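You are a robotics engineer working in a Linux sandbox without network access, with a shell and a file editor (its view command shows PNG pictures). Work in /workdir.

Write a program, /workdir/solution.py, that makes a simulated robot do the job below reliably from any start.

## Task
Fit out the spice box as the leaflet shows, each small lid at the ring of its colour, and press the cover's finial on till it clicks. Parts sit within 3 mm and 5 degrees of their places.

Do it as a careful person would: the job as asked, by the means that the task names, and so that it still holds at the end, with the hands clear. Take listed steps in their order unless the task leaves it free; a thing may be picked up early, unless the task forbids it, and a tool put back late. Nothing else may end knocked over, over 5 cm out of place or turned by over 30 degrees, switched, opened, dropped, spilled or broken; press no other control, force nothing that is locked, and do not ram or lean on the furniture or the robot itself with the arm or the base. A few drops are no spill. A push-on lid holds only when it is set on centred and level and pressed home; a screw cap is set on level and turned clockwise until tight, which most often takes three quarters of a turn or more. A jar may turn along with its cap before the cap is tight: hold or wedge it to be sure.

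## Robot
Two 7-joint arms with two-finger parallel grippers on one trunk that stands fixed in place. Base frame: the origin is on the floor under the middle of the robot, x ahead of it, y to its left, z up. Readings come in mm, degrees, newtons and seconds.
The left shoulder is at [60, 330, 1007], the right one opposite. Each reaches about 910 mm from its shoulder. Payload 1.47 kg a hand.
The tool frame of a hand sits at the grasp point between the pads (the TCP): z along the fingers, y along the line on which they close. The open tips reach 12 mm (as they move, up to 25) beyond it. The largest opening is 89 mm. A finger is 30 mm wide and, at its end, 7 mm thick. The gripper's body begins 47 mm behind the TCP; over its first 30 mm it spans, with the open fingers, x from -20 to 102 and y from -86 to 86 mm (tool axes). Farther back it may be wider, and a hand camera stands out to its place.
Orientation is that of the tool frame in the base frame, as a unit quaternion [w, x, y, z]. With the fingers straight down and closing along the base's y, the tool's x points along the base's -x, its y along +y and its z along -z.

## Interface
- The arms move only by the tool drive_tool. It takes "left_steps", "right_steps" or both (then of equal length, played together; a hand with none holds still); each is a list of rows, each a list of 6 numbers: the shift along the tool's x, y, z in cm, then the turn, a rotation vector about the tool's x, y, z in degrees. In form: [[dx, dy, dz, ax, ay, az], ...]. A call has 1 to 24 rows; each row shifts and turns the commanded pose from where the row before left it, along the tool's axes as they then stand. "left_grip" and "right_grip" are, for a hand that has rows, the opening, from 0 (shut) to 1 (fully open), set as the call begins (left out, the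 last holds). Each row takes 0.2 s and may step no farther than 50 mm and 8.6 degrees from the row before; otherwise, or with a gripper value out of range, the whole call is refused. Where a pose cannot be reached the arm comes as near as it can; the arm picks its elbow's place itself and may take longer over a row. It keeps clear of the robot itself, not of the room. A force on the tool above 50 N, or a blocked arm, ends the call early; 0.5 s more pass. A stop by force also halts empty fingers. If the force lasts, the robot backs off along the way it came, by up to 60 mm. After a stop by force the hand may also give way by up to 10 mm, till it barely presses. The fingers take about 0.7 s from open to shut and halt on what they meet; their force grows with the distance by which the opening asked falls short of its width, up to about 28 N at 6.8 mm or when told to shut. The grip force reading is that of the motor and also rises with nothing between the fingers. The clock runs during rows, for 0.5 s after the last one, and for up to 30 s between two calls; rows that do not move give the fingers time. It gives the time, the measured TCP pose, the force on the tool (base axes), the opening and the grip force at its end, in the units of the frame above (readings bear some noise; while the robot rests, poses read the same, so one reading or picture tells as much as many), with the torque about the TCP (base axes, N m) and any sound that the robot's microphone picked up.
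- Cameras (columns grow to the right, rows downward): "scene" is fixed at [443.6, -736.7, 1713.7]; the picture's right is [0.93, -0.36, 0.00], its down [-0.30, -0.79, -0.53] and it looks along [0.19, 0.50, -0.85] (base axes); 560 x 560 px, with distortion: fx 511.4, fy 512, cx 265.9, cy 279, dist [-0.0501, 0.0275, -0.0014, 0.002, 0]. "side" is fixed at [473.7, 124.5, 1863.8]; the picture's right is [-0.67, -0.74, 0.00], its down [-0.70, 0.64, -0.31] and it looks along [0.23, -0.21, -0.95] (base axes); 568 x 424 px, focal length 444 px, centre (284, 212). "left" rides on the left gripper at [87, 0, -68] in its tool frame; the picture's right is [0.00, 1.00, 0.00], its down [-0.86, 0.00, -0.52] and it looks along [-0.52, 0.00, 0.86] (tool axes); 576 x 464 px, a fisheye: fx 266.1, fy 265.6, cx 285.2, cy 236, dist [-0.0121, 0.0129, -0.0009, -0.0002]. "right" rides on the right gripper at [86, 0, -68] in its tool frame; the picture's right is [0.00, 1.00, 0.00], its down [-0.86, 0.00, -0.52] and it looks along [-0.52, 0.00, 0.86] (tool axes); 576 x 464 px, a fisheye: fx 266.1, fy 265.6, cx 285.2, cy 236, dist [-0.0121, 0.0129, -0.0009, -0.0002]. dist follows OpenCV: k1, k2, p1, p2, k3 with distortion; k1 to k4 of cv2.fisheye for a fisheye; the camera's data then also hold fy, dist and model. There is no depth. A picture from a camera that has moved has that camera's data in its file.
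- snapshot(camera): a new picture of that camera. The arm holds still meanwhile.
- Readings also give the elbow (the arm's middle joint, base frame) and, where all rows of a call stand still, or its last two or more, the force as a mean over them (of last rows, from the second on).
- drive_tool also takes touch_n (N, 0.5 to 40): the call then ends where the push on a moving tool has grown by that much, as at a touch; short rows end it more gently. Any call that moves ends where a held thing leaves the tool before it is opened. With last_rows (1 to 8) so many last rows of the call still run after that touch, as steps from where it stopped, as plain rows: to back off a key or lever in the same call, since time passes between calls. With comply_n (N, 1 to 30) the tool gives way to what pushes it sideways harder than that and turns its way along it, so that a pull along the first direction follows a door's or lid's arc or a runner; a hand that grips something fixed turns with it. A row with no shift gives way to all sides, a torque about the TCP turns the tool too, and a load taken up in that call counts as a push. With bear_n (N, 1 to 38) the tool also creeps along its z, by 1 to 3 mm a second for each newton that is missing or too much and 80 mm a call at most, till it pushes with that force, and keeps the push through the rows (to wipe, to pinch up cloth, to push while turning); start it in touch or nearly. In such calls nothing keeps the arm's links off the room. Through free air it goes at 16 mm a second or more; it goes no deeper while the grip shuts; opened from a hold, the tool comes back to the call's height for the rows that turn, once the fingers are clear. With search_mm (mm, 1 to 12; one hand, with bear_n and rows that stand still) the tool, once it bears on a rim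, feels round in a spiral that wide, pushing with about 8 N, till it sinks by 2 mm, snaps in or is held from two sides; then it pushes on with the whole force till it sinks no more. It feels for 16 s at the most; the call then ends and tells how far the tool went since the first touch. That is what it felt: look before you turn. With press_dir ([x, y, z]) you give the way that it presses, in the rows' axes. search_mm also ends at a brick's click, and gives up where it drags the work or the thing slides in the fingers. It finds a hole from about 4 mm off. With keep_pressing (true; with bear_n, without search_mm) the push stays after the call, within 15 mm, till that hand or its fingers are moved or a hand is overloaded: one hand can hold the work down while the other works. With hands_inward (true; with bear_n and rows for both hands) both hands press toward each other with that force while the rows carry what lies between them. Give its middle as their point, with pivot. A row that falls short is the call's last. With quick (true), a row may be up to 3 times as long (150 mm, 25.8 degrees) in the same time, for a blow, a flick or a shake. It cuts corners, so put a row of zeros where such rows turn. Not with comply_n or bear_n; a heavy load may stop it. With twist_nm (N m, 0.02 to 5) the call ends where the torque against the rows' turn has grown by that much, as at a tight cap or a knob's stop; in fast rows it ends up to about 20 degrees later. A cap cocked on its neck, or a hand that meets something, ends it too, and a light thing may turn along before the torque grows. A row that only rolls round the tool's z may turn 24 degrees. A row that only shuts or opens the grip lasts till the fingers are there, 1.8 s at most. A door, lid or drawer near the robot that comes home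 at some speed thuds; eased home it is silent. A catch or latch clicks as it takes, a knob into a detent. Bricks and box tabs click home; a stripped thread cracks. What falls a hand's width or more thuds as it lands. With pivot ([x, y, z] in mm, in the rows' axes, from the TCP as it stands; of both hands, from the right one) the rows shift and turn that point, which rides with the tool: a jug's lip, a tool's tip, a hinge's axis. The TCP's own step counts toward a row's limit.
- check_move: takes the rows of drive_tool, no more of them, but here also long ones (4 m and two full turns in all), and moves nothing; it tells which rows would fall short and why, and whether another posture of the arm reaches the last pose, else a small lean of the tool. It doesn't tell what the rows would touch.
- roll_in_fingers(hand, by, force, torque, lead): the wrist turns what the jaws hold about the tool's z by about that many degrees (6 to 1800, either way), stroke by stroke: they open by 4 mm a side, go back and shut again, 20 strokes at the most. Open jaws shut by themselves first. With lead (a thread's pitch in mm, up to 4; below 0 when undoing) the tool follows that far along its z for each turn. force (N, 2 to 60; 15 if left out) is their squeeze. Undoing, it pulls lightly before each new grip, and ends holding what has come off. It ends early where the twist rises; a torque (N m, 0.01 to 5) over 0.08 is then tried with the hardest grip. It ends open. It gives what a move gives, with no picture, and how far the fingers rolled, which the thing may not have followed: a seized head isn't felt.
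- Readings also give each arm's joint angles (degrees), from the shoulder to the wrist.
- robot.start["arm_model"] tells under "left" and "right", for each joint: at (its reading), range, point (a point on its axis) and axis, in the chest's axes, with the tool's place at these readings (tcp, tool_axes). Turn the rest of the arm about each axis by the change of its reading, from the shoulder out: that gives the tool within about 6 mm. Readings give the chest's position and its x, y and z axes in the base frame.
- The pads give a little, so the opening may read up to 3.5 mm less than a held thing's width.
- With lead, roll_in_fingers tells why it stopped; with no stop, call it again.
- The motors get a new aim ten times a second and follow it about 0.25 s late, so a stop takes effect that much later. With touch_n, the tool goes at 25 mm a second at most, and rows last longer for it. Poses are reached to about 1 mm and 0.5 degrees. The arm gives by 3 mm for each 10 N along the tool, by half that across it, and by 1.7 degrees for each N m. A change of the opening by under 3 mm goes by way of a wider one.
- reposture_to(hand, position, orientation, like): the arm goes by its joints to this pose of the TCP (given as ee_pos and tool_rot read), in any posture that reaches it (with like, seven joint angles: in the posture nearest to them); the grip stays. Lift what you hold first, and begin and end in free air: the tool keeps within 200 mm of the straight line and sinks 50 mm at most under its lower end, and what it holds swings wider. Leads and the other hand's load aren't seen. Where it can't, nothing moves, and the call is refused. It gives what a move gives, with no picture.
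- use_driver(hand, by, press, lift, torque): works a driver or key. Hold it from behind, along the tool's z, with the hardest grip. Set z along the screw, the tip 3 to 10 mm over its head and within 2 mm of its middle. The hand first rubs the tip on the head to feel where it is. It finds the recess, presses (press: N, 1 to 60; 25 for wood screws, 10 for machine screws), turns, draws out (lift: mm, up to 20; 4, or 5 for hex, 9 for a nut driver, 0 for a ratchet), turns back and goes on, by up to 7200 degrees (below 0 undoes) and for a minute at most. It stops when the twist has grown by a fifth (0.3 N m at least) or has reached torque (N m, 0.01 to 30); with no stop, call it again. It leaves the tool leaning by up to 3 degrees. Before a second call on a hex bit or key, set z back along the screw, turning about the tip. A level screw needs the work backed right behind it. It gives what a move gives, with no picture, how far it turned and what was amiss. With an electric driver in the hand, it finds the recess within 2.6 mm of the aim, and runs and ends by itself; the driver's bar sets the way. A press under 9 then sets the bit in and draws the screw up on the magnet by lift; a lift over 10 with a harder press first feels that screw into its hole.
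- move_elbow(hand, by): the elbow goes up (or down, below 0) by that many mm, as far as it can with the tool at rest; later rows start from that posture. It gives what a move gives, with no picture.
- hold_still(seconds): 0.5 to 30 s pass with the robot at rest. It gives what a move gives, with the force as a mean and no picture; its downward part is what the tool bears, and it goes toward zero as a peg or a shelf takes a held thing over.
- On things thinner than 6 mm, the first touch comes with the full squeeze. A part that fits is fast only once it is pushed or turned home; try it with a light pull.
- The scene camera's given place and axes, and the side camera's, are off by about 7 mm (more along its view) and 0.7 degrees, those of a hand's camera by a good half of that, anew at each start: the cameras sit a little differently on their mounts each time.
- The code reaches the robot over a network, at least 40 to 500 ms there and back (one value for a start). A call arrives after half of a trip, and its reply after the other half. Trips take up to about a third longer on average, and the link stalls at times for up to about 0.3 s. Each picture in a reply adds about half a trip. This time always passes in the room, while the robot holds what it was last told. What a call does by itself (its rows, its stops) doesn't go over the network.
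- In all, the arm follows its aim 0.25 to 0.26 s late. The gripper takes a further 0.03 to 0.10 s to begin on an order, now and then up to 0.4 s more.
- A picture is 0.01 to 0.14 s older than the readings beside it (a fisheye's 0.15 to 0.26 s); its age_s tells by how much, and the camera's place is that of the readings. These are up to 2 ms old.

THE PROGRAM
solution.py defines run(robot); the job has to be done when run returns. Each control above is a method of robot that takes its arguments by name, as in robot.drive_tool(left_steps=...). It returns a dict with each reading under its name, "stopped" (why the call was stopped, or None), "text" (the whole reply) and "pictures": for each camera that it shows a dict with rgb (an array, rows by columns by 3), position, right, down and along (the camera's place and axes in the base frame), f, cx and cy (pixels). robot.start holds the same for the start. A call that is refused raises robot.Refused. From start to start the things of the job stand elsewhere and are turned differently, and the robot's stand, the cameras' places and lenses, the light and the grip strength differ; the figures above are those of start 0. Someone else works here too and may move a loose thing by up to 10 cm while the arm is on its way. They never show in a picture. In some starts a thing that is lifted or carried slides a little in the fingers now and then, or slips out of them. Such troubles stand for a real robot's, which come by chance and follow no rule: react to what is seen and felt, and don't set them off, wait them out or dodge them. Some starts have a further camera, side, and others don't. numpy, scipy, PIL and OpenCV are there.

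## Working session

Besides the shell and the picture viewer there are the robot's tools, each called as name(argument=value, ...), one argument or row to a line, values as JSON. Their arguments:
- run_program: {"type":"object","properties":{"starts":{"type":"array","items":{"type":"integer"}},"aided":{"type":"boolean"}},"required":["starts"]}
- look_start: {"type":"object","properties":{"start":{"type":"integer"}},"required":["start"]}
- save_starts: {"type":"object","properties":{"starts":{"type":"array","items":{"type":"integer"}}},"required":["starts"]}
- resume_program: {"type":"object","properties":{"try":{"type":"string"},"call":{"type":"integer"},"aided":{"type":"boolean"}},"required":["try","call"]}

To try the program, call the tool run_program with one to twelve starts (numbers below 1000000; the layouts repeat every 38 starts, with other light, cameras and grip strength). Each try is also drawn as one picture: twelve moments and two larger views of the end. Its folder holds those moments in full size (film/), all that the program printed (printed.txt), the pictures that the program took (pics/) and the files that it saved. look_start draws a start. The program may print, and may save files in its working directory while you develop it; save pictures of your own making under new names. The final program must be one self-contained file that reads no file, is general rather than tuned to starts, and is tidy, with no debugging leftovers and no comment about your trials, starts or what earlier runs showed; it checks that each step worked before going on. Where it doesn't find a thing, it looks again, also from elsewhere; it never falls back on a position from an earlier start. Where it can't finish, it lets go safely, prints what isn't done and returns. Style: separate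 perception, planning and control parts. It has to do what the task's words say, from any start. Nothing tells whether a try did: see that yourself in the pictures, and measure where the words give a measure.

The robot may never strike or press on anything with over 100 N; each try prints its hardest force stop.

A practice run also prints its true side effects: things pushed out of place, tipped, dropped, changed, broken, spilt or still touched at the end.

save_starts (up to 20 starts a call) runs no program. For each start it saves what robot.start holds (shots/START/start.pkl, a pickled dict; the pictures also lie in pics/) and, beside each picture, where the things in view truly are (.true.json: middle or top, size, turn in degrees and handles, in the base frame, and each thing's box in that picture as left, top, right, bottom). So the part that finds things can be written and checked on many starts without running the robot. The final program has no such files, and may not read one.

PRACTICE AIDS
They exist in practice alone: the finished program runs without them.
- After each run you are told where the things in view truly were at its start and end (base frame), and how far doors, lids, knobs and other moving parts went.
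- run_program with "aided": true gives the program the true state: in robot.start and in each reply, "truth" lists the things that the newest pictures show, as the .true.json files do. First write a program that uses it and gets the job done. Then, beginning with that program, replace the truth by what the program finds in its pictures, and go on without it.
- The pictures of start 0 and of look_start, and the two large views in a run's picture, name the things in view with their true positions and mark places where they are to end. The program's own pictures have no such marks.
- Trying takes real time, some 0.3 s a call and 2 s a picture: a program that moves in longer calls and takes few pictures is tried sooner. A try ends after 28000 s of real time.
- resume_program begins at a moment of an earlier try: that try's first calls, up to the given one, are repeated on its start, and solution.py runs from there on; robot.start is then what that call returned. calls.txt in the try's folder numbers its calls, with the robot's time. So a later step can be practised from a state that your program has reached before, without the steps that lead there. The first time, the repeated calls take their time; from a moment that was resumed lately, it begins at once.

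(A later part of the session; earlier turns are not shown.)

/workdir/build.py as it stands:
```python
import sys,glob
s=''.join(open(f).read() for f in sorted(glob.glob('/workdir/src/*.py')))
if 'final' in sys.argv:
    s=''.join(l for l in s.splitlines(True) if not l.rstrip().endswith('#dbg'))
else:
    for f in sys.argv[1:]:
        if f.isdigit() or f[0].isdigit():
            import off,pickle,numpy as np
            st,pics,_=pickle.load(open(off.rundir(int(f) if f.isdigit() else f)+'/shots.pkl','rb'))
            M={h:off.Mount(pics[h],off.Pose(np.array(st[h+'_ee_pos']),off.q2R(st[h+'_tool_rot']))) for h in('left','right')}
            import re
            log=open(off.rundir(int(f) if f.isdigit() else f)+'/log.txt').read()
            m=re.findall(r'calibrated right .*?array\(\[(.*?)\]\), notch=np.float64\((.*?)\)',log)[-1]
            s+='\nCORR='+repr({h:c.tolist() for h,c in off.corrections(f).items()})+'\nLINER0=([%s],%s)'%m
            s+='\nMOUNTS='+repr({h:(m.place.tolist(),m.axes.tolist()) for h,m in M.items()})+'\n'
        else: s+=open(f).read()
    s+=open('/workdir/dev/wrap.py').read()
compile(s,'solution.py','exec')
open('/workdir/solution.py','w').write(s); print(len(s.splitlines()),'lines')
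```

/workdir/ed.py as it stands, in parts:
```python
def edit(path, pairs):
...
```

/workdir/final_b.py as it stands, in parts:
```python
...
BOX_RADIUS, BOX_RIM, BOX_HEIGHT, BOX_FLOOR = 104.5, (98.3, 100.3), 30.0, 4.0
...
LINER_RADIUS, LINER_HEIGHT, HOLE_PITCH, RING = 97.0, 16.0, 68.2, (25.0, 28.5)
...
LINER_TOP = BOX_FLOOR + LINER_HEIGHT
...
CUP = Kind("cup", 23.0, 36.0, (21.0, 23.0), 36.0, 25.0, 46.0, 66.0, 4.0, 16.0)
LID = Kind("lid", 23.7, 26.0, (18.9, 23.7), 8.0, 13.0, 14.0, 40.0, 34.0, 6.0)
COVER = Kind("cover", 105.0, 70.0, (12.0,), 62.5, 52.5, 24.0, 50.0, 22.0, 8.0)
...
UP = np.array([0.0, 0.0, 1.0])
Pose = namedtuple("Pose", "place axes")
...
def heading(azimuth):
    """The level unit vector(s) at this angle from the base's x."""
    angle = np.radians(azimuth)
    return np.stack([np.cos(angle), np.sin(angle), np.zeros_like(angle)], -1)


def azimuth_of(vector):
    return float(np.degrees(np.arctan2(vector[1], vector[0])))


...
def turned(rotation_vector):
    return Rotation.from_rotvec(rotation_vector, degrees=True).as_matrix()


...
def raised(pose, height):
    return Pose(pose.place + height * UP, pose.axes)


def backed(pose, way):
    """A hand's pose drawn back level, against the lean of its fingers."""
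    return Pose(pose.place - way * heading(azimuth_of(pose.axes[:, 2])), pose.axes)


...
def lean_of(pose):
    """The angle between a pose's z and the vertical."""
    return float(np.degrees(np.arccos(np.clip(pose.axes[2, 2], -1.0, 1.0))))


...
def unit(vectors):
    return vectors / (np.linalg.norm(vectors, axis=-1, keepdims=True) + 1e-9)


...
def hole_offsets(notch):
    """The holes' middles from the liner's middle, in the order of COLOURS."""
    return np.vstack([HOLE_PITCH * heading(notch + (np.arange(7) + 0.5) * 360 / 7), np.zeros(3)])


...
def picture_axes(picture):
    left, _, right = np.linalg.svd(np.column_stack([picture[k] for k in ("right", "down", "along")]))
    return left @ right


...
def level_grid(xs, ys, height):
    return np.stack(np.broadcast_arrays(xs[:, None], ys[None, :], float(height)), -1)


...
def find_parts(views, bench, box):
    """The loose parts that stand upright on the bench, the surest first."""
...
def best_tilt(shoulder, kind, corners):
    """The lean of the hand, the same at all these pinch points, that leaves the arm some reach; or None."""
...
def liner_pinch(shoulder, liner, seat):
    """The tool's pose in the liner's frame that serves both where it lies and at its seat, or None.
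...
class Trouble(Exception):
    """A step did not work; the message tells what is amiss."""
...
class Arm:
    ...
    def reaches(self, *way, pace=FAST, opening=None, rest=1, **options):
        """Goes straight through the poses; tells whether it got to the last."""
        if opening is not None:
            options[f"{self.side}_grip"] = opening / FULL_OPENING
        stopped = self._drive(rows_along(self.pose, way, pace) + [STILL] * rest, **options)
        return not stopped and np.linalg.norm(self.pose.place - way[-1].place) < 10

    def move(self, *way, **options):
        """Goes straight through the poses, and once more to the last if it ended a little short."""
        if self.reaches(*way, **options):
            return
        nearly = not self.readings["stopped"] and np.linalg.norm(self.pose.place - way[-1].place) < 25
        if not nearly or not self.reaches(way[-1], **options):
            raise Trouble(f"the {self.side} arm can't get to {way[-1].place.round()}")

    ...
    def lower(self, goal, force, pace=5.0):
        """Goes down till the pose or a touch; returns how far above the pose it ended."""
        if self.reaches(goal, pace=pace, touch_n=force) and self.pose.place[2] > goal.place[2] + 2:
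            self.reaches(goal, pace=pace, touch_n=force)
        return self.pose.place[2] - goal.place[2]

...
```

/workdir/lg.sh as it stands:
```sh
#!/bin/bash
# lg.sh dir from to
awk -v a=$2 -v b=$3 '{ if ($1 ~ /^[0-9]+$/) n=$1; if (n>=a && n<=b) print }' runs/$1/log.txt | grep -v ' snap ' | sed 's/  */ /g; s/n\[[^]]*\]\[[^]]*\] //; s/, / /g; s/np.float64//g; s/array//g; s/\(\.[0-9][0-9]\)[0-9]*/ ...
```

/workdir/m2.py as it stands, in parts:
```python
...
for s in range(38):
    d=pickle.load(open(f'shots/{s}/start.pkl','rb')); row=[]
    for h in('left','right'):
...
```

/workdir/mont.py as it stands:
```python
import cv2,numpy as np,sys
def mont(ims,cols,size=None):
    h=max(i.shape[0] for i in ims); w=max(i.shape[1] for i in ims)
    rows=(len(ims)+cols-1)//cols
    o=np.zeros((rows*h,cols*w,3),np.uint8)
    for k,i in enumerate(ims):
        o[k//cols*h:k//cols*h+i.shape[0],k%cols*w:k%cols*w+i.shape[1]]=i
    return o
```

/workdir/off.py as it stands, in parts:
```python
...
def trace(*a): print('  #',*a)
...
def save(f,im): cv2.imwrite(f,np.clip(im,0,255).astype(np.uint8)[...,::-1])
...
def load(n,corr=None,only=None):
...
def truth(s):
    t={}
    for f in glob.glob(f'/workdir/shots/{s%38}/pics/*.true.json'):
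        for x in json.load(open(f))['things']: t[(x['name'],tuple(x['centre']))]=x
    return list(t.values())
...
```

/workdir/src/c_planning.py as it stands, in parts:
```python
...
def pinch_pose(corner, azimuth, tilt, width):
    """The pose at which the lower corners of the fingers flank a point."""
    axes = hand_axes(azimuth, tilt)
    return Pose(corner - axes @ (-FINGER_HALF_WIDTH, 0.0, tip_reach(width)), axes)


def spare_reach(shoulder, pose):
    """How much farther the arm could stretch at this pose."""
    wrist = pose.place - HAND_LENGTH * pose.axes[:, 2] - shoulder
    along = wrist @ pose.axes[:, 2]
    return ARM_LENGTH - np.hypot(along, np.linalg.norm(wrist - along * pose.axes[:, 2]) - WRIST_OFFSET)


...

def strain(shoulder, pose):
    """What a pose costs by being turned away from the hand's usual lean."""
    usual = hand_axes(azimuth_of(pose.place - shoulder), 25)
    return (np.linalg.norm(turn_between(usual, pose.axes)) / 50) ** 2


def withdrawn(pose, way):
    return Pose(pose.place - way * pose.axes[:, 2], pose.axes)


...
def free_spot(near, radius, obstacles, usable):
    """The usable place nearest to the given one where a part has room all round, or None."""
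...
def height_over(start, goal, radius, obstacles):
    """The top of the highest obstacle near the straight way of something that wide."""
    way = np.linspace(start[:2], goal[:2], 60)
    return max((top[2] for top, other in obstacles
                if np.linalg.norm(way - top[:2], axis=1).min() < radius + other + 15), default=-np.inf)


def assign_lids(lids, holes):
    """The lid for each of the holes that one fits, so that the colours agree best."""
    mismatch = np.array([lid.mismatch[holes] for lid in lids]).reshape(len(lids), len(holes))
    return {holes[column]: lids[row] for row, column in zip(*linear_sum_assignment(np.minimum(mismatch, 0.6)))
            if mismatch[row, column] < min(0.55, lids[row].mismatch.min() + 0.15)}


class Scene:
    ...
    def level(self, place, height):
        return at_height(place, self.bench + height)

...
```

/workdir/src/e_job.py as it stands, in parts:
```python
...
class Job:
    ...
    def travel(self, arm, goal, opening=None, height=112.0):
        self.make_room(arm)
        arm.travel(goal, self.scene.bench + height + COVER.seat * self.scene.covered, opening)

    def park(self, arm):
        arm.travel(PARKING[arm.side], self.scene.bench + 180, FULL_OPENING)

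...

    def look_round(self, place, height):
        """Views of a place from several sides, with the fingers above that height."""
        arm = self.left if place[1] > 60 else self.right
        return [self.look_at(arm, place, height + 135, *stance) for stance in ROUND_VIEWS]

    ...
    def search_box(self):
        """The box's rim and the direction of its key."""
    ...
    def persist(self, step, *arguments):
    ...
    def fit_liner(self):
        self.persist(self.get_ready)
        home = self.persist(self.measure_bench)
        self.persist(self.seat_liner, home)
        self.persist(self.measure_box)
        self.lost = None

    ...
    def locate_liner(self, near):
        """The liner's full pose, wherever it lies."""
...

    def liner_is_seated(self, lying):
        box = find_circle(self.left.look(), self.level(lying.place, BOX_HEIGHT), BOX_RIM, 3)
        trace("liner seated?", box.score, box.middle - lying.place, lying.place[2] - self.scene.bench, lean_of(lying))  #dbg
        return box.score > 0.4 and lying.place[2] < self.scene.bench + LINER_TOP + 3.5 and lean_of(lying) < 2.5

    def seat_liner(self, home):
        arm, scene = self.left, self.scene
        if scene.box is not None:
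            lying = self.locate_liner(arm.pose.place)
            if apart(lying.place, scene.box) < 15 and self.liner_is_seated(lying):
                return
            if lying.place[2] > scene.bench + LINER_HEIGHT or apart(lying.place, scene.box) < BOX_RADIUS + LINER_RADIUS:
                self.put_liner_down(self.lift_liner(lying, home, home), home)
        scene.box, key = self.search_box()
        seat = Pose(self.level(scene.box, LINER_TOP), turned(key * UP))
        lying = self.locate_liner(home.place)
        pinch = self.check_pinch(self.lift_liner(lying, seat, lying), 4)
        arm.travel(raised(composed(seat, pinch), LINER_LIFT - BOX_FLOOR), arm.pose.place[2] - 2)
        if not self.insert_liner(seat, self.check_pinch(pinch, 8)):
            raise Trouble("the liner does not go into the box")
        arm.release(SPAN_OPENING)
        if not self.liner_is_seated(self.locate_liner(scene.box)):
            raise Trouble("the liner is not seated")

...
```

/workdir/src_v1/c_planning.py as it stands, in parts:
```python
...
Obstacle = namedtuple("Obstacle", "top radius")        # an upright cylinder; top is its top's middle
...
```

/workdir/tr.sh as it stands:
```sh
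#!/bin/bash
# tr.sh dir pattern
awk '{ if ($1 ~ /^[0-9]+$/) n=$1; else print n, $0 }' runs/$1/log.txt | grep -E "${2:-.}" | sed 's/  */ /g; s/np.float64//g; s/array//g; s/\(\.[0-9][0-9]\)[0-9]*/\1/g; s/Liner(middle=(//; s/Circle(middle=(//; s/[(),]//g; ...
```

View /workdir/v/c.png

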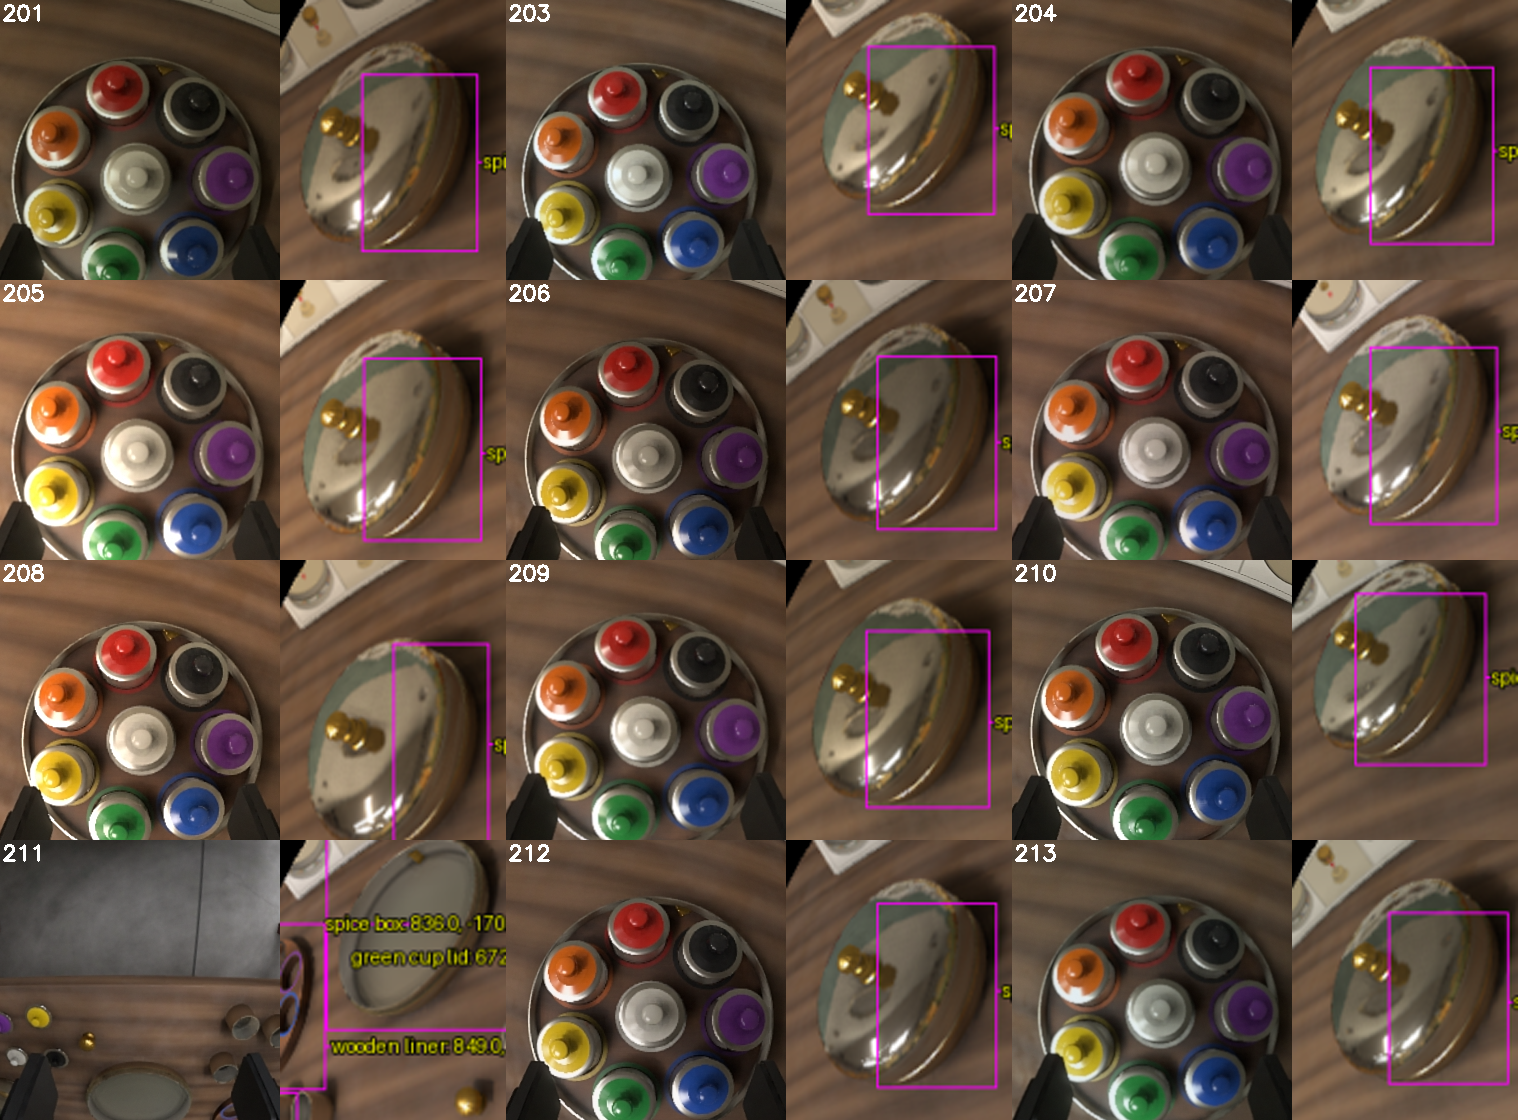

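```bash
cd /workdir && cat > t28.py <<'E'
from off import *
SL=np.array([60,330,1007.]);SR=np.array([60,-330,1007.])
# start places
B=[];L=[]
for s in range(38):
    T=truth(s)
    b=[t for t in T if t['name']=='spice box'];l=[t for t in T if 'liner' in t['name']]
    c=[t for t in T if 'cover' in t['name'] and 'finial' not in t['name']]
    o=[t for t in T if 'leaflet' in t['name']]
    print(s,b and b[0]['centre'],l and l[0]['centre'],c and c[0]['centre'],o and (o[0]['centre'],o[0].get('size')))
print({t['name'] for t in truth(0)})
print('     ',*['%5d'%y for y in range(-260,-40,20)])
for x in range(640,931,20):
    row=[]
    for y in range(-260,-40,20):
        seat=lambda k:Pose(np.array([x,y,760.]),turned(k*UP))
        lp=all(liner_pinch(SL,seat(k),seat(k)) is not None for k in range(0,52,10))
        rp=all(liner_pinch(SR,seat(k),seat(k)) is not None for k in range(0,52,10))
        d=heading(azimuth_of(np.array([x,y,0])-SR))
        far=np.array([x,y,740.])+68.2*d
        c=best_tilt(SR,CUP,[far+(4+4+25)*UP]); l=best_tilt(SR,LID,[far+(47)*UP]); co=best_tilt(SR,COVER,[np.array([x,y,740+22+52.5])])
        row.append(('L' if lp else '.')+('R' if rp else '.')+('c' if c else '.')+('l' if l else '.')+('C' if co else '.'))
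    print(x,' ',*row)
E
python3 t28.py
```

```text
0 [770.0, -150.0, 755.0] [873.0, 129.0, 748.0] [] []
1 [770.0, -150.0, 755.0] [845.0, 168.0, 748.0] [] []
2 [777.0, -150.0, 755.0] [805.0, 124.0, 748.0] [] []
3 [770.0, -150.0, 755.0] [832.0, 108.0, 748.0] [] []
4 [792.0, -149.0, 755.0] [887.0, 147.0, 748.0] [] []
5 [770.0, -153.0, 755.0] [805.0, 124.0, 748.0] [] []
6 [770.0, -150.0, 755.0] [815.0, 147.0, 748.0] [] []
7 [770.0, -150.0, 755.0] [805.0, 124.0, 748.0] [] []
8 [770.0, -150.0, 755.0] [833.0, 139.0, 748.0] [] []
9 [777.0, -148.0, 755.0] [848.0, 121.0, 748.0] [] []
10 [749.0, -154.0, 755.0] [839.0, 90.0, 748.0] [] []
11 [770.0, -150.0, 755.0] [806.0, 122.0, 748.0] [] []
12 [770.0, -150.0, 755.0] [831.0, 157.0, 748.0] [] []
13 [807.0, -150.0, 755.0] [857.0, 130.0, 748.0] [] []
14 [770.0, -150.0, 755.0] [849.0, 140.0, 748.0] [] []
15 [756.0, -151.0, 755.0] [821.0, 117.0, 748.0] [] []
16 [770.0, -150.0, 755.0] [818.0, 121.0, 748.0] [] []
17 [770.0, -150.0, 755.0] [812.0, 112.0, 748.0] [] []
18 [731.0, -150.0, 755.0] [859.0, 151.0, 748.0] [] []
19 [770.0, -150.0, 755.0] [833.0, 142.0, 748.0] [] []
20 [819.0, -137.0, 755.0] [819.0, 149.0, 748.0] [] []
21 [769.0, -150.0, 755.0] [849.0, 116.0, 748.0] [] []
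22 [768.0, -151.0, 755.0] [816.0, 148.0, 748.0] [] []
23 [770.0, -150.0, 755.0] [817.0, 137.0, 748.0] [] []
24 [813.0, -148.0, 755.0] [805.0, 124.0, 748.0] [] []
25 [815.0, -154.0, 755.0] [839.0, 150.0, 748.0] [] []
26 [770.0, -150.0, 755.0] [834.0, 106.0, 748.0] [] []
27 [754.0, -152.0, 755.0] [814.0, 142.0, 748.0] [] []
28 [819.0, -154.0, 755.0] [835.0, 146.0, 748.0] [] []
29 [770.0, -150.0, 755.0] [851.0, 164.0, 748.0] [] []
30 [797.0, -150.0, 755.0] [833.0, 121.0, 748.0] [] []
31 [744.0, -148.0, 755.0] [863.0, 131.0, 748.0] [] []
32 [814.0, -145.0, 755.0] [837.0, 112.0, 748.0] [] []
33 [770.0, -150.0, 755.0] [805.0, 124.0, 748.0] [] []
34 [745.0, -149.0, 755.0] [850.0, 126.0, 748.0] [] []
35 [811.0, -146.0, 755.0] [859.0, 96.0, 748.0] [] []
36 [770.0, -150.0, 755.0] [863.0, 154.0, 748.0] [] []
37 [782.0, -153.0, 755.0] [827.0, 144.0, 748.0] [] []
{'red cup lid', 'white cup lid', 'green cup lid', 'blue cup lid', 'wooden liner', 'spice cup', 'orange cup lid', 'purple cup lid', 'yellow cup lid', 'spice box'}
       -260  -240  -220  -200  -180  -160  -140  -120  -100   -80   -60
640   LRclC LRclC LRclC LRclC LRclC LRclC LRclC LRclC LRclC LRclC LRclC
660   LRclC LRclC LRclC LRclC LRclC LRclC LRclC LRclC LRclC LRclC LRclC
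680   LRclC LRclC LRclC LRclC LRclC LRclC LRclC LRclC LRclC LRclC LRclC
700   LRclC LRclC LRclC LRclC LRclC LRclC LRclC LRclC LRclC LRclC LRclC
720   LRclC LRclC LRclC LRclC LRclC LRclC LRclC LRclC LRclC LRclC LRclC
740   LRclC LRclC LRclC LRclC LRclC LRclC LRclC LRclC LRclC LRclC LRclC
760   .RclC LRclC LRclC LRclC LRclC LRclC LRclC LRclC LRclC LRclC LRclC
780   .RclC .RclC .RclC LRclC LRclC LRclC LRclC LRclC LRclC LRclC LRclC
800   .RclC .RclC .RclC .RclC LRclC LRclC LRclC LRclC LRclC LRclC LRclC
820   .RclC .RclC .RclC .RclC .RclC LRclC LRclC LRclC LRclC LRclC LRclC
840   .RclC .RclC .RclC .RclC .RclC .RclC .RclC LRclC LR.lC LR..C LR..C
860   .RclC .RclC .RclC .RclC .R.lC .R..C .R..C .R..C .R..C LR..C LR..C
880   .R..C .R..C .R..C .R..C .R..C .R..C .R..C .R..C .R..C .R..C .R..C
900   .R..C .R..C .R..C .R..C .R..C .R..C .R..C .R..C .R..C .R..C .R..C
920   .R..C .R..C .R..C .R..C .R..C .R..C .R..C .R..C .R... .R... .R...
```

```bash
cd /workdir && grep -l "box has been moved\|box is not where" runs/*/log.txt runs/*/printed.txt | head; grep -h "TROUBLE" runs/*/log.txt | sed 's/\[.*//; s/[0-9.]*$//' | sort | uniq -c | sort -rn | head -30; cat dev/wrap.py; sed -n 1,60p dev/cover.py; cat ed.py
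```

```text
runs/034_start12/log.txt
     89    # TROUBLE fit_next a part has slipped out of the fingers 
     27    # TROUBLE press_finial a part has slipped out of the fingers 
     20    # TROUBLE seat_cover a part has slipped out of the fingers 
      8    # TROUBLE fit_next the lid does not go home  
      8    # TROUBLE fit_next the cup is not where it was  
      7    # TROUBLE measure_bench the views of the liner don't agree  
      6    # TROUBLE seat_liner a part has slipped out of the fingers 
      6    # TROUBLE press_finial () the right arm can't get to 
      6    # TROUBLE fit_next no loose cup is to be seen  
      6    # TROUBLE fit_cup (4,) the cup is not to be seen 
      6    # TROUBLE fit_cup (3,) the cup is not to be seen 
      5    # TROUBLE seat_liner the liner or the box is out of reach  
      5    # TROUBLE press_finial the cover is not seated  
      5    # TROUBLE fit_next the right arm can't get to 
      5    # TROUBLE fit_lid (1,) the lid is not to be seen 
      4    # TROUBLE seat_cover the fallen cover is out of reach  
      4    # TROUBLE seat_cover the cover is not where it was  
      3    # TROUBLE press_finial the right arm can't get to 
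      3    # TROUBLE press_finial the fingers missed the fallen finial  
      2    # TROUBLE seat_liner the fingers missed the liner  
      2    # TROUBLE seat_liner (Pose(place=array(
      2    # TROUBLE seat_cover the box is not where it was  
      2    # TROUBLE press_finial no loose finial is to be seen  
      2    # TROUBLE measure_box the views of the liner don't agree  
      2    # TROUBLE fit_next there is no room to put the cup down  
      2    # TROUBLE fit_next the fingers missed the fallen lid  
      2    # TROUBLE fit_next the fingers missed the cup  
      2    # TROUBLE fit_next flipped  
      2    # TROUBLE fit_cup (0,) it slipped out of the fingers 
      1    # TROUBLE seat_liner the liner does not go into the box  


# ---- development wrapper ----
import pickle as _pickle, traceback as _tb, time as _time
np.set_printoptions(suppress=True, precision=2, linewidth=220)
_LOG = None
def trace(*a):
    print("   #", *[round(x, 2) if isinstance(x, float) else x for x in a], file=_LOG, flush=True)
class _Spy:
    def __init__(s, robot):
        s._r = robot; s.start = robot.start; s.Refused = robot.Refused; s.n = 0; s.shots = []; s.last = robot.start; s.cmd = {}
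    def __getattr__(s, name):
        f = getattr(s._r, name)
        def call(**kw):
            s.n += 1
            if s.last["clock"] > 3000: raise RuntimeError("cut off")
            r = f(**kw)
            if name == "snapshot":
                c = kw["camera"]
                s.shots.append((s.n, c, {k: v for k, v in r["pictures"][c].items() if k != "rgb"}, s.last[c + "_ee_pos"], s.last[c + "_opening"], (r.get("truth"), s.last[c + "_tool_rot"], s.last[c + "_joint angles"])))
                print(s.n, "snap", c, file=_LOG, flush=True)
            elif name == "hold_still" and kw["seconds"] < 1: s.last = r
            elif name == "check_move":
                print(s.n, "check", r, file=_LOG, flush=True)
            else:
                s.prev = s.last; s.last = r
                h = kw.get("hand") or ("left" if "left_steps" in kw else "right")
                o = {k: (round(v, 2) if isinstance(v, float) else v) for k, v in kw.items() if "steps" not in k and k not in ("hand", "position", "orientation", "like", "press_dir")}
                if name == "reposture_to": s.cmd[h] = Pose(np.array(kw["position"]), Rotation.from_quat(np.roll(kw["orientation"], -1)).as_matrix())
                now = Pose(np.array(r[h + "_ee_pos"]), Rotation.from_quat(np.roll(r[h + "_tool_rot"], -1)).as_matrix())
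                if h not in s.cmd or r["stopped"] or "bear_n" in kw or np.linalg.norm(s.cmd[h].place - np.array(s.prev.get(h + "_ee_pos"))) > 6: s.cmd[h] = now
                else:
                    for row in kw.get(h + "_steps", ()): p, A = s.cmd[h]; s.cmd[h] = Pose(p + A @ row[:3] * 10, A @ turned(row[3:]))
                o = {k.split("_")[-1] if "grip" in k else k: v for k, v in o.items()}
                err = "n" + str((now.place - s.cmd[h].place).round(1)) + str((s.cmd[h].axes @ turn_between(s.cmd[h].axes, now.axes)).round(1))
                extra = {k[:22]: str(v)[:60] for k, v in r.items() if k not in _KNOWN and "allow" not in k and not k.startswith("stopped")}
                print(s.n, r["clock"], h[0], len(kw.get(h + "_steps", ())), o or "", r[h + "_ee_pos"], err, "F", r[h + "_force"], "o", r[h + "_opening"], r[h + "_grip_force"],
                      np.array(r[h + "_joint angles"]).round().astype(int), (r["stopped"] or "").replace("stopped in ", "")[:75], extra or "", file=_LOG, flush=True)
                if "search_mm" in kw or "bear_n" in kw: print("      ", [l for l in r["text"].split("\n") if l.split(":")[0] not in _KNOWN and "allow" not in l], file=_LOG, flush=True)
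            return r
        return call
_KNOWN = {"stopped", "text", "clock", "chest position", "chest axes", "truth", "pictures"} | {h + "_" + k for h in ("left", "right") for k in ("ee_pos", "tool_rot", "force", "mean force", "moment", "opening", "grip_force", "joint angles", "elbow")}
_run = run
def run(robot):
    global _LOG
    _LOG = open("log.txt", "w"); spy = _Spy(robot); t = _time.time()
    try:
        _run(spy)
    except Exception:
        _tb.print_exc(); _tb.print_exc(file=_LOG)
    print("real", round(_time.time() - t), "cpu", round(_time.process_time()), "clock", spy.last["clock"], "calls", spy.n)
    _LOG.close()
    _pickle.dump(({k: v for k, v in spy.start.items() if k != "pictures"}, {c: {k: v for k, v in p.items() if k != "rgb"} for c, p in spy.start["pictures"].items()}, spy.shots), open("shots.pkl", "wb"))

def resumed(robot, fitted=None, covered=False):
    robot.start = dict(robot.start)
    robot.start["pictures"] = {c: robot.snapshot(camera=c)["pictures"][c] for c in ("left", "right")}
    job = Job(robot); sc = job.scene
    for a in (job.left, job.right): a.mount.place, a.mount.axes = map(np.array, MOUNTS[a.side]); a.mount.correction = np.array(CORR[a.side])
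    sc.liner = Liner(np.array(LINER0[0]), LINER0[1], 1.0); sc.bench = sc.liner.middle[2] - LINER_TOP; sc.box = sc.level(sc.liner.middle, 30)
    if fitted: sc.fitted = [{"-": None, "c": CUP, "l": LID}[c] for c in fitted]
    sc.covered = covered
    print("   # calibrated left", job.left.mount.correction, file=_LOG); print("   # calibrated right", job.right.mount.correction, sc.liner, file=_LOG)
    _pickle.dump(MOUNTS, open("mounts.pkl", "wb"))
    return job


# ---- development: the cover, then the finial, dropped on purpose near the box ----
_plain_carry, _state = Job.carry, {}
def _carry(self, arm, goal):
    name = self.hold.part.kind.name
    if name in ("cover", "finial") and name not in _state:
        _state[name] = 1
        rng = np.random.default_rng(int(abs(self.scene.box[0] * 977 + self.scene.box[1] * 131)))
        way = rng.choice([0, 6, 15, 30, 50, 80, 120, 170]) if name == "cover" else rng.uniform(0, 90)
        back = unit(at_height(arm.pose.place - goal.place, 0))
        _plain_carry(self, arm, Pose(goal.place + way * back, goal.axes))
        width, arm.load = arm.load, None
        arm._drive([STILL], **{f"{arm.side}_grip": min((width + 14) / FULL_OPENING, 1)})
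        arm.reaches(raised(arm.pose, 25))
        arm._drive([STILL], **{f"{arm.side}_grip": 0.0})
        trace("DROP", name, way, arm.pose.place, arm.opening)
        raise Slipped(arm.pose.place)
    return _plain_carry(self, arm, goal)
Job.carry = _carry
def edit(path, pairs):
    s=open(path).read()
    for a,b in pairs:
        if isinstance(a,tuple):
            i=s.index(a[0]); j=s.index(a[1],i) if a[1] else len(s); s=s[:i]+b+s[j:]
        else:
            assert s.count(a)==1,(path,a,s.count(a)); s=s.replace(a,b)
    open(path,'w').write(s)
```

```bash
cd /workdir && cat > t29.py <<'E'
from off import *
ims=[]
for s in (4,21,28,10,35,18):
    st=pickle.load(open(f'shots/{s}/start.pkl','rb')); p=st['pictures']['scene']
    g=level_grid(np.arange(1250,480,-2.),np.arange(420,-700,-2.),740)
    A=picture_axes(p); l=(g-np.array(p['position']))@A
    px,_=cv2.projectPoints(l.reshape(-1,3),np.zeros(3),np.zeros(3),np.array([[p['f'],0,p['cx']],[0,p.get('fy',p['f']),p['cy']],[0,0,1.]]),np.array(p.get('dist',[0,0,0,0,0.])))
    im=cv2.remap(np.asarray(p['rgb']),px.reshape(*g.shape[:2],2).astype(np.float32),None,cv2.INTER_CUBIC)
    for x in (800,900,1000,1100): cv2.line(im,(0,(1250-x)//2),(560,(1250-x)//2),(0,255,0),1); cv2.putText(im,str(x),(0,(1250-x)//2),0,.4,(255,255,0))
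    for y in (200,0,-200,-400): cv2.line(im,((420-y)//2,0),((420-y)//2,400),(0,255,0),1)
    ims.append(im)
save('v/a.png',np.vstack([np.hstack(ims[:3]),np.hstack(ims[3:])]))
E
python3 t29.py
```

```text
(no output)
```

View /workdir/v/a.png

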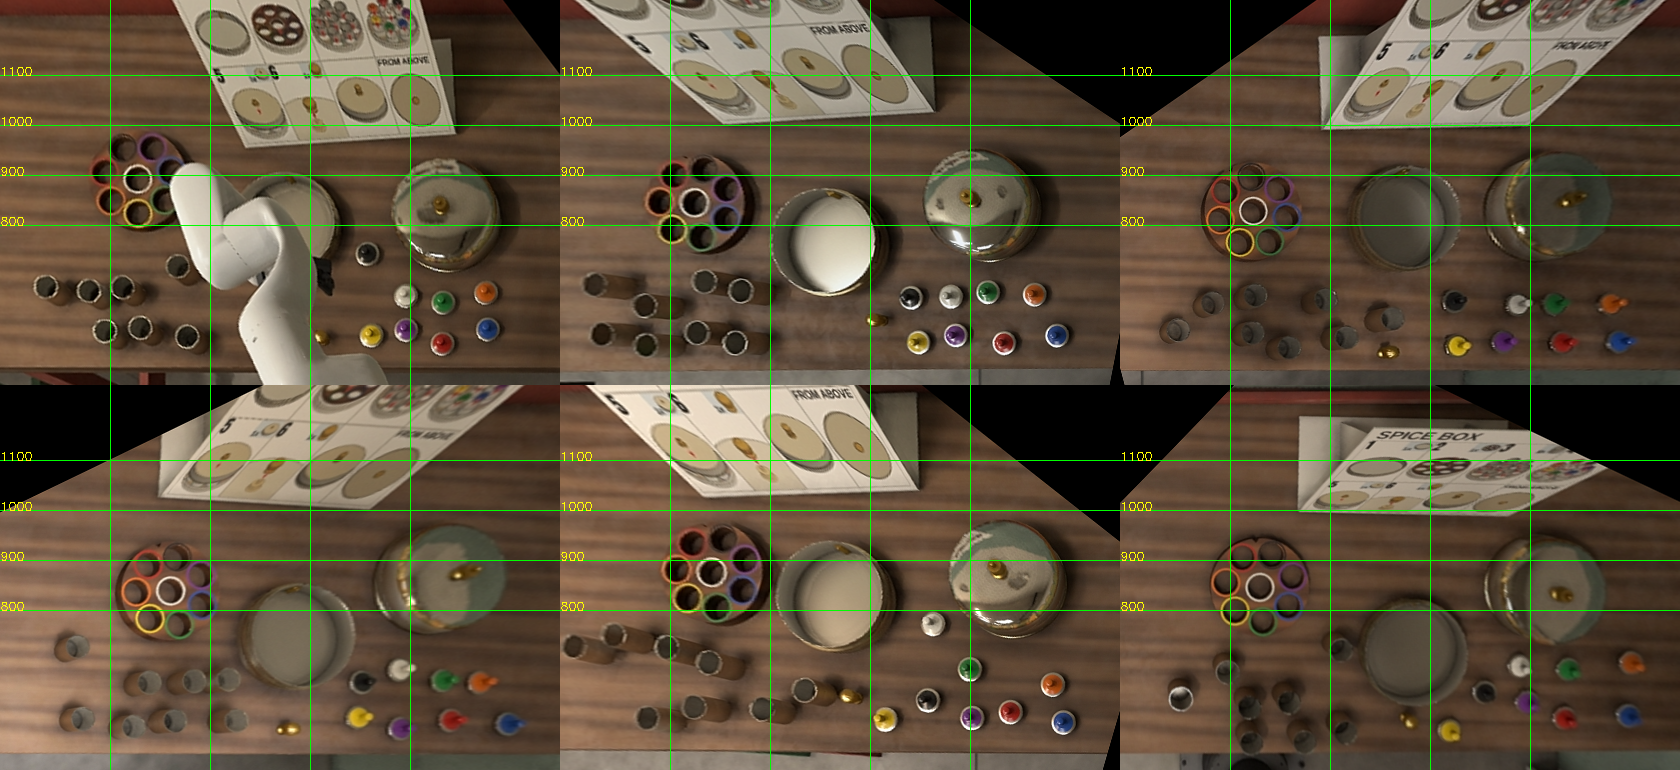

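```bash
cd /workdir && grep -l "liner or the box is out" runs/*/log.txt; ./tr.sh 034_start12 'TROUBLE' | head; for f in $(grep -l "liner or the box is out" runs/*/log.txt); do d=$(basename $(dirname $f)); ./tr.sh $d 'TROUBLE|box|liner_pose' | head -14; done
```

```text
runs/035_start12/log.txt
381 TROUBLE fit_next a part has slipped out of the fingers [597. -367.7 837.6] 737.3
567 TROUBLE seat_cover a part has slipped out of the fingers [765.8 -148.5 890.3] 1089.1
807 TROUBLE seat_cover the box is not where it was 1800.0
1035 TROUBLE seat_cover the box is not where it was 2471.2
28 box [769.75 -149.89 769.94] score=0.68
31 box [769.54 -149.78 769.94] score=0.70 0.68
34 liner_pose 8 0.06 [832.06 156.99 755.29] 0.39
37 liner_pose 8 0.04 [831.89 156.89 755.62] 0.08
47 TROUBLE seat_liner the liner does not go into the box 111.0
55 liner_pose 8 0.07 [829.39 154.7 755.07] 0.39
58 liner_pose 8 0.04 [829.12 154.44 755.8] 0.08
61 box [726.95 -301.92 769.94] score=0.29
64 box [713.05 -339.53 769.94] score=0.76
67 box [713.11 -339.58 769.94] score=0.75 8.03
70 liner_pose 8 0.04 [829.13 154.64 755.32] 0.22
73 liner_pose 8 0.04 [829.06 154.45 755.77] 0.06
73 TROUBLE seat_liner the liner or the box is out of reach 162.8
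78 liner_pose 8 0.08 [829.35 154.51 754.94] 0.29
```

```bash
cd /workdir && ./lg.sh 035_start12 38 53 170; diff <(grep -A22 "def seat_liner" runs/035_start12/solution.py) <(grep -A22 "def seat_liner" solution.py)
```

```text
38 91.5 l 8 {'grip': 0.94} [791.3 177.2 791.5] F [-0.9 -1.0 0.7] o 84.3 0.1 [-22 62 38 85 -65 8 23] 
39 93.7 l 6 {'grip': 0.94} [721.5 192.3 920.0] F [0.2 0.3 -1.5] o 84.3 0.1 [-41 40 54 107 -57 13 21] 
40 96.2 l 0 [721.7 191.9 919.7] F [-0.9 -0.8 0.1] o 84.3 0.1 [-12 26 26 112 19 4 -38] 
41 98.7 l 7 [792.0 178.7 790.6] F [0.0 0.3 -0.6] o 84.3 0.1 [ -4 52 20 91 14 -1 -37] 
42 100.8 l 6 {'touch_n': 4} [787.4 177.6 770.0] F [0.1 0.8 1.1] o 84.3 0.0 [ -4 55 21 91 13 -4 -38] 
43 103.1 l 1 {'grip': 0.0} [787.9 177.9 772.6] F [0.4 -0.4 3.4] o 59.9 27.2 [ -4 54 20 92 13 -4 -38] 
44 105.2 l 6 [787.0 176.9 819.8] F [-0.2 -0.1 -1.2] o 59.1 25.6 [ -4 48 20 94 14 0 -36] 
45 109.1 l 14 [738.1 -112.9 819.5] F [0.3 -0.1 -1.1] o 58.5 24.1 [ 20 61 19 69 6 13 -33] 
 # TROUBLE seat_liner the liner does not go into the box 111.0
48 117.0 l 19 [792.0 177.1 789.7] F [0.7 -0.3 0.0] o 58.2 23.8 [ -4 53 20 91 10 -1 -35] 
49 119.0 l 6 {'touch_n': 4} [791.1 177.2 776.4] F [-0.4 -0.3 0.0] o 58.2 23.3 [ -4 54 20 91 10 -3 -34] row 5 (left hand): the force on the tool changed by as much as was 
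50 120.3 l 1 {'grip': 0.94} [791.0 177.1 776.3] F [0.2 -0.9 -0.2] o 84.1 0.2 [ -4 54 20 91 10 -3 -34] 
51 122.1 l 4 [789.7 179.4 900.4] F [-0.7 0.2 0.3] o 84.1 0.1 [ -4 39 18 94 11 9 -30] 
52 123.4 r 1 [469.8 -479.9 1019.9] F [1.1 -0.3 0.0] o 88.7 0.0 [-16 -30 -5 150 2 25 -7] 
53 125.2 l 5 {'grip': 1.0} [709.9 195.7 893.7] F [-0.2 -0.2 0.1] o 88.8 0.0 [ 16 25 -4 113 8 8 -6] 
12,16c12,14
<         pinch = self.lift_liner(lying, seat, lying)
<         arm.travel(raised(composed(seat, pinch), 46), arm.pose.place[2] - 2)
<         held = liner_pose(arm.look(), raised(seat, 46))
<         pinch = seen_from(held, arm.pose) if held else pinch
<         if not held or not self.insert_liner(seat, pinch):
---
>         pinch = self.check_pinch(self.lift_liner(lying, seat, lying), 4)
>         arm.travel(raised(composed(seat, pinch), LINER_LIFT - BOX_FLOOR), arm.pose.place[2] - 2)
>         if not self.insert_liner(seat, self.check_pinch(pinch, 8)):
23a22,23
>         arm = self.left
>         pinch = liner_pinch(arm.shoulder, lying, goal)
```

```bash
cd /workdir && cp -r src src_v5 && python3 - <<'E'
from ed import edit
edit('src/c_planning.py',[
('''def strain(shoulder, pose):''','''def is_workable(left, right, liner, seat):
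    """Whether the left shoulder reaches the liner and its seat, and the right one all the holes there."""
    corners = seat.place + hole_offsets(0.0) @ seat.axes.T + (CUP.seat + CUP.pinch - LINER_TOP) * UP
    return liner_pinch(left, liner, seat) is not None and best_tilt(right, CUP, corners) is not None


def hook_poses(shoulder, rim, goal):
    """From where to where shut fingers behind the box's wall draw the middle of its rim to the goal."""
    way = unit(goal - rim)
    ends = (rim + (BOX_RIM[0] - 25) * way, goal + (BOX_RIM[0] - 3) * way)
    for tilt in (15, 22, 30, 38):
        poses = [withdrawn(pinch_pose(end, azimuth_of(rim - shoulder), tilt, 0.0), -18) for end in ends]
        if all(spare_reach(shoulder, pose) > 15 for pose in poses):
            return poses
    return None


def strain(shoulder, pose):'''),
])
edit('src/e_job.py',[
('''    def look_round(self, place, height):
        """Views of a place from several sides, with the fingers above that height."""
        arm = self.left if place[1] > 60 else self.right
''','''    def look_round(self, place, height, arm=None):
        """Views of a place from several sides, with the fingers above that height."""
        arm = arm or (self.left if place[1] > 60 else self.right)
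'''),
('''        scene.box, key = self.search_box()
        seat = Pose(self.level(scene.box, LINER_TOP), turned(key * UP))
        lying = self.locate_liner(home.place)
        pinch =''','''        lying, seat = self.locate_liner_and_seat(home.place)
        pinch ='''),
('''    def liner_is_seated(self, lying):''','''    def locate_liner_and_seat(self, near):
        """The liner's pose where it lies and in the box; a box that is out of reach is drawn nearer first."""
        scene, shoulders = self.scene, (self.left.shoulder, self.right.shoulder)
        for _ in range(3):
            scene.box, key = self.search_box()
            lying, seat = self.locate_liner(near), Pose(self.level(scene.box, LINER_TOP), turned(key * UP))
            if is_workable(*shoulders, lying, seat):
                return lying, seat
            scene.parts = find_parts(self.look_round(scene.box - (110, 0, 0), 110, self.left), scene.bench, scene.box)
            self.draw_box(nearer_seat(*shoulders, lying, seat, scene.obstacles()[:-1]))
        raise Trouble("the box stays out of reach")

    def draw_box(self, spot):
        arm = self.right
        poses = None if spot is None else hook_poses(arm.shoulder, self.scene.box, self.level(spot, BOX_HEIGHT))
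        trace("draw box", self.scene.box, spot, poses and lean_of(poses[0]))  #dbg
        if poses is None:
            raise Trouble("the liner or the box is out of reach")
        self.travel(arm, raised(poses[0], 30), 0.0)
        if arm.lower(poses[0], 4) > 3.5 or not arm.reaches(poses[1], pace=5, touch_n=20):
            raise Trouble("the box can't be drawn nearer")
        arm.move(raised(arm.pose, 30), pace=10)

    def liner_is_seated(self, lying):'''),
])
edit('src/c_planning.py',[
('''def assign_lids(lids, holes):''','''def nearer_seat(left, right, liner, seat, obstacles):
    """The nearest place with a free way to it where the seat is workable with reach to spare, or None."""
    obstacles = obstacles + [Obstacle(liner.place, LINER_RADIUS)]

    def usable(spot):
        short = Pose(spot + 15 * unit(seat.place - spot), seat.axes)
        return is_workable(left, right, liner, short) and height_over(seat.place, spot, BOX_RADIUS - 20, obstacles) < 0

    return free_spot(seat.place, BOX_RADIUS - 20, obstacles, usable)


def assign_lids(lids, holes):'''),
])
E
cat > dev/far.py <<'E'


# ---- development: the empty box is pushed away first, and the run ends once the liner and one cup are in ----
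_plain_locate, _state = Job.locate_liner_and_seat, {}
def _locate(self, near):
    if not _state:
        _state[0] = 1
        self.scene.box, key = self.search_box()
        box, arm = self.scene.box, self.right
        goal = self.level(FAR[int(abs(near[0] + near[1])) % len(FAR)], BOX_HEIGHT)
        if box[0] < 825:
            way = unit(goal - box)
            ends = [pinch_pose(p - 22 * UP - 28 * way, azimuth_of(way), 12, 0.0) for p in (box - 112 * way, goal - 104 * way)]
            self.travel(arm, raised(ends[0], 40), 0.0)
            arm.lower(ends[0], 4); arm.reaches(ends[1], pace=5, touch_n=20); arm.reaches(backed(arm.pose, 5), raised(backed(arm.pose, 5), 40))
            trace("DROP pushed", box, goal)
    return _plain_locate(self, near)
FAR = [(885, -150), (850, -195), (870, -120), (860, -170)]
Job.locate_liner_and_seat = _locate
def run(robot):
    job = Job(robot)
    job.fit_liner()
    job.persist(job.fit_next)
    for arm in (job.right, job.left): job.park(arm)
E
cat > t30.py <<'E'
from off import *
SL=np.array([60,330,1007.]);SR=np.array([60,-330,1007.])
rng=np.random.default_rng(0)
for s in range(38):
    T=truth(s)
    b=[t for t in T if t['name']=='spice box'][0];l=[t for t in T if 'liner' in t['name']][0]
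    ob=[Obstacle(np.array(t['centre']),24.) for t in T if 'cup' in t['name']]
    L=Pose(np.array([*l['centre'][:2],756.]),turned(l.get('turn',0)*UP)); A=turned(b.get('turn',0)*UP)
    out=[is_workable(SL,SR,L,Pose(np.array([*b['centre'][:2],760.]),A))]
    for az in (-60,-30,0,30):
        p=np.array([*b['centre'][:2],760.])+100*heading(az)
        if is_workable(SL,SR,L,Pose(p,A)): out.append('ok');continue
        t=time.time();q=nearer_seat(SL,SR,L,Pose(p,A),ob)
        h=None if q is None else hook_poses(SR,p+10*UP,q+10*UP)
        out.append((p[:2].round().astype(int).tolist(),None if q is None else (q-p)[:2].round().astype(int).tolist(),h and round(180-lean_of(h[0]))))
    print(s,*out)
print(b,l)
E
python3 t30.py
```

```text
0 True ([820, -237], [-45, 30], 15) ([857, -200], [-60, 15], 15) ([870, -150], [-45, 15], 22) ([857, -100], [-30, -15], 15)
1 True ([820, -237], [-45, 30], 15) ([857, -200], [-60, 15], 15) ([870, -150], [-45, 15], 22) ([857, -100], [-30, -15], 15)
2 True ([827, -237], [-45, 30], 15) ([864, -200], [-60, 30], 15) ([877, -150], [-45, 30], 30) ([864, -100], [-30, -30], 22)
3 True ([820, -237], [-45, 30], 15) ([857, -200], [-60, 15], 15) ([870, -150], [-45, 15], 22) ([857, -100], [-30, -15], 15)
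4 True ([842, -236], [-60, 30], 15) ([879, -199], [-75, 30], 22) ([892, -149], [-60, 30], 30) ([879, -99], [-60, 0], 22)
5 True ([820, -240], [-45, 30], 15) ([857, -203], [-45, 45], 22) ([870, -153], [-45, 30], 22) ([857, -103], [-30, -15], 15)
6 True ([820, -237], [-45, 30], 15) ([857, -200], [-60, 15], 15) ([870, -150], [-45, 15], 22) ([857, -100], [-30, -15], 15)
7 True ([820, -237], [-45, 30], 15) ([857, -200], [-60, 15], 15) ([870, -150], [-45, 15], 22) ([857, -100], [-30, -15], 15)
8 True ([820, -237], [-45, 30], 15) ([857, -200], [-60, 15], 15) ([870, -150], [-45, 15], 22) ([857, -100], [-30, -15], 15)
9 True ([827, -235], [-45, 30], 15) ([864, -198], [-60, 30], 15) ([877, -148], [-45, 30], 30) ([864, -98], [-45, 0], 22)
10 True ([799, -241], [-30, 15], 15) ([836, -204], [-45, 15], 15) ([849, -154], [-30, 15], 15) ok
11 True ([820, -237], [-45, 30], 15) ([857, -200], [-60, 15], 15) ([870, -150], [-45, 15], 22) ([857, -100], [-30, -15], 15)
12 True ([820, -237], [-45, 30], 15) ([857, -200], [-60, 15], 15) ([870, -150], [-45, 15], 22) ([857, -100], [-30, -15], 15)
13 True ([857, -237], [-75, 30], 15) ([894, -200], [-90, 30], 22) ([907, -150], [-75, 30], 30) ([894, -100], [-75, 0], 30)
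14 True ([820, -237], [-45, 30], 15) ([857, -200], [-60, 15], 15) ([870, -150], [-45, 15], 22) ([857, -100], [-30, -15], 15)
15 True ([806, -238], [-30, 30], 15) ([843, -201], [-45, 30], 15) ([856, -151], [-30, 30], 22) ([843, -101], [-15, -15], 15)
16 True ([820, -237], [-45, 30], 15) ([857, -200], [-60, 15], 15) ([870, -150], [-45, 15], 22) ([857, -100], [-30, -15], 15)
17 True ([820, -237], [-45, 30], 15) ([857, -200], [-60, 15], 15) ([870, -150], [-45, 15], 22) ([857, -100], [-30, -15], 15)
18 True ok ([818, -200], [-30, 0], 15) ok ok
19 True ([820, -237], [-45, 30], 15) ([857, -200], [-60, 15], 15) ([870, -150], [-45, 15], 22) ([857, -100], [-30, -15], 15)
20 True ([869, -224], [-60, 60], 22) ([906, -187], [-90, 45], 30) ([919, -137], [-90, 15], 38) ([906, -87], [-75, -45], 30)
21 True ([819, -237], [-45, 15], 15) ([856, -200], [-60, 15], 15) ([869, -150], [-45, 15], 22) ([856, -100], [-30, -15], 15)
22 True ([818, -238], [-45, 15], 15) ([855, -201], [-60, 15], 15) ([868, -151], [-45, 15], 22) ([855, -101], [-30, -15], 15)
23 True ([820, -237], [-45, 30], 15) ([857, -200], [-60, 15], 15) ([870, -150], [-45, 15], 22) ([857, -100], [-30, -15], 15)
24 True ([863, -235], [-60, 60], 22) ([900, -198], [-90, 45], 30) ([913, -148], [-90, 15], 30) ([900, -98], [-75, -15], 30)
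25 True ([865, -241], [-75, 45], 15) ([902, -204], [-90, 45], 30) ([915, -154], [-90, 30], 30) ([902, -104], [-75, -15], 30)
26 True ([820, -237], [-45, 30], 15) ([857, -200], [-60, 15], 15) ([870, -150], [-45, 15], 22) ([857, -100], [-30, -15], 15)
27 True ([804, -239], [-30, 30], 15) ([841, -202], [-45, 15], 15) ([854, -152], [-30, 15], 15) ([841, -102], [-15, -15], 15)
28 True ([869, -241], [-90, 30], 15) ([906, -204], [-90, 60], 30) ([919, -154], [-90, 30], 38) ([906, -104], [-75, -30], 30)
29 True ([820, -237], [-45, 30], 15) ([857, -200], [-60, 15], 15) ([870, -150], [-45, 15], 22) ([857, -100], [-30, -15], 15)
30 True ([847, -237], [-60, 45], 15) ([884, -200], [-60, 60], 30) ([897, -150], [-75, 15], 30) ([884, -100], [-60, 0], 22)
31 True ([794, -235], [-30, 0], 15) ([831, -198], [-30, 30], 15) ([844, -148], [-30, 0], 15) ok
32 True ([864, -232], [-60, 60], 22) ([901, -195], [-75, 60], 30) ([914, -145], [-90, 15], 30) ([901, -95], [-75, -15], 30)
33 True ([820, -237], [-45, 30], 15) ([857, -200], [-60, 15], 15) ([870, -150], [-45, 15], 22) ([857, -100], [-30, -15], 15)
34 True ([795, -236], [-30, 0], 15) ([832, -199], [-30, 30], 15) ([845, -149], [-30, 0], 15) ok
35 True ([861, -233], [-60, 60], 22) ([898, -196], [-90, 30], 22) ([911, -146], [-90, 0], 30) ([898, -96], None, None)
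36 True ([820, -237], [-45, 30], 15) ([857, -200], [-60, 15], 15) ([870, -150], [-45, 15], 22) ([857, -100], [-30, -15], 15)
37 True ([832, -240], [-60, 15], 15) ([869, -203], [-60, 45], 22) ([882, -153], [-60, 15], 22) ([869, -103], [-45, 0], 22)
{'name': 'spice box', 'centre': [782.0, -153.0, 755.0], 'size': [209.0, 209.0, 30.0], 'yaw': -89.0, 'tilt': 0, 'foot_top_z': [740.0, 770.0], 'box': [100, 288, 194, 360]} {'name': 'wooden liner', 'centre': [827.0, 144.0, 748.0], 'size': [194.0, 193.0, 16.0], 'yaw': -66.0, 'tilt': 0, 'foot_top_z': [740.0, 756.0], 'box': [237, 316, 334, 373]}
```

```bash
cd /workdir && python3 build.py dev/far.py
```

```text
2058 lines
```

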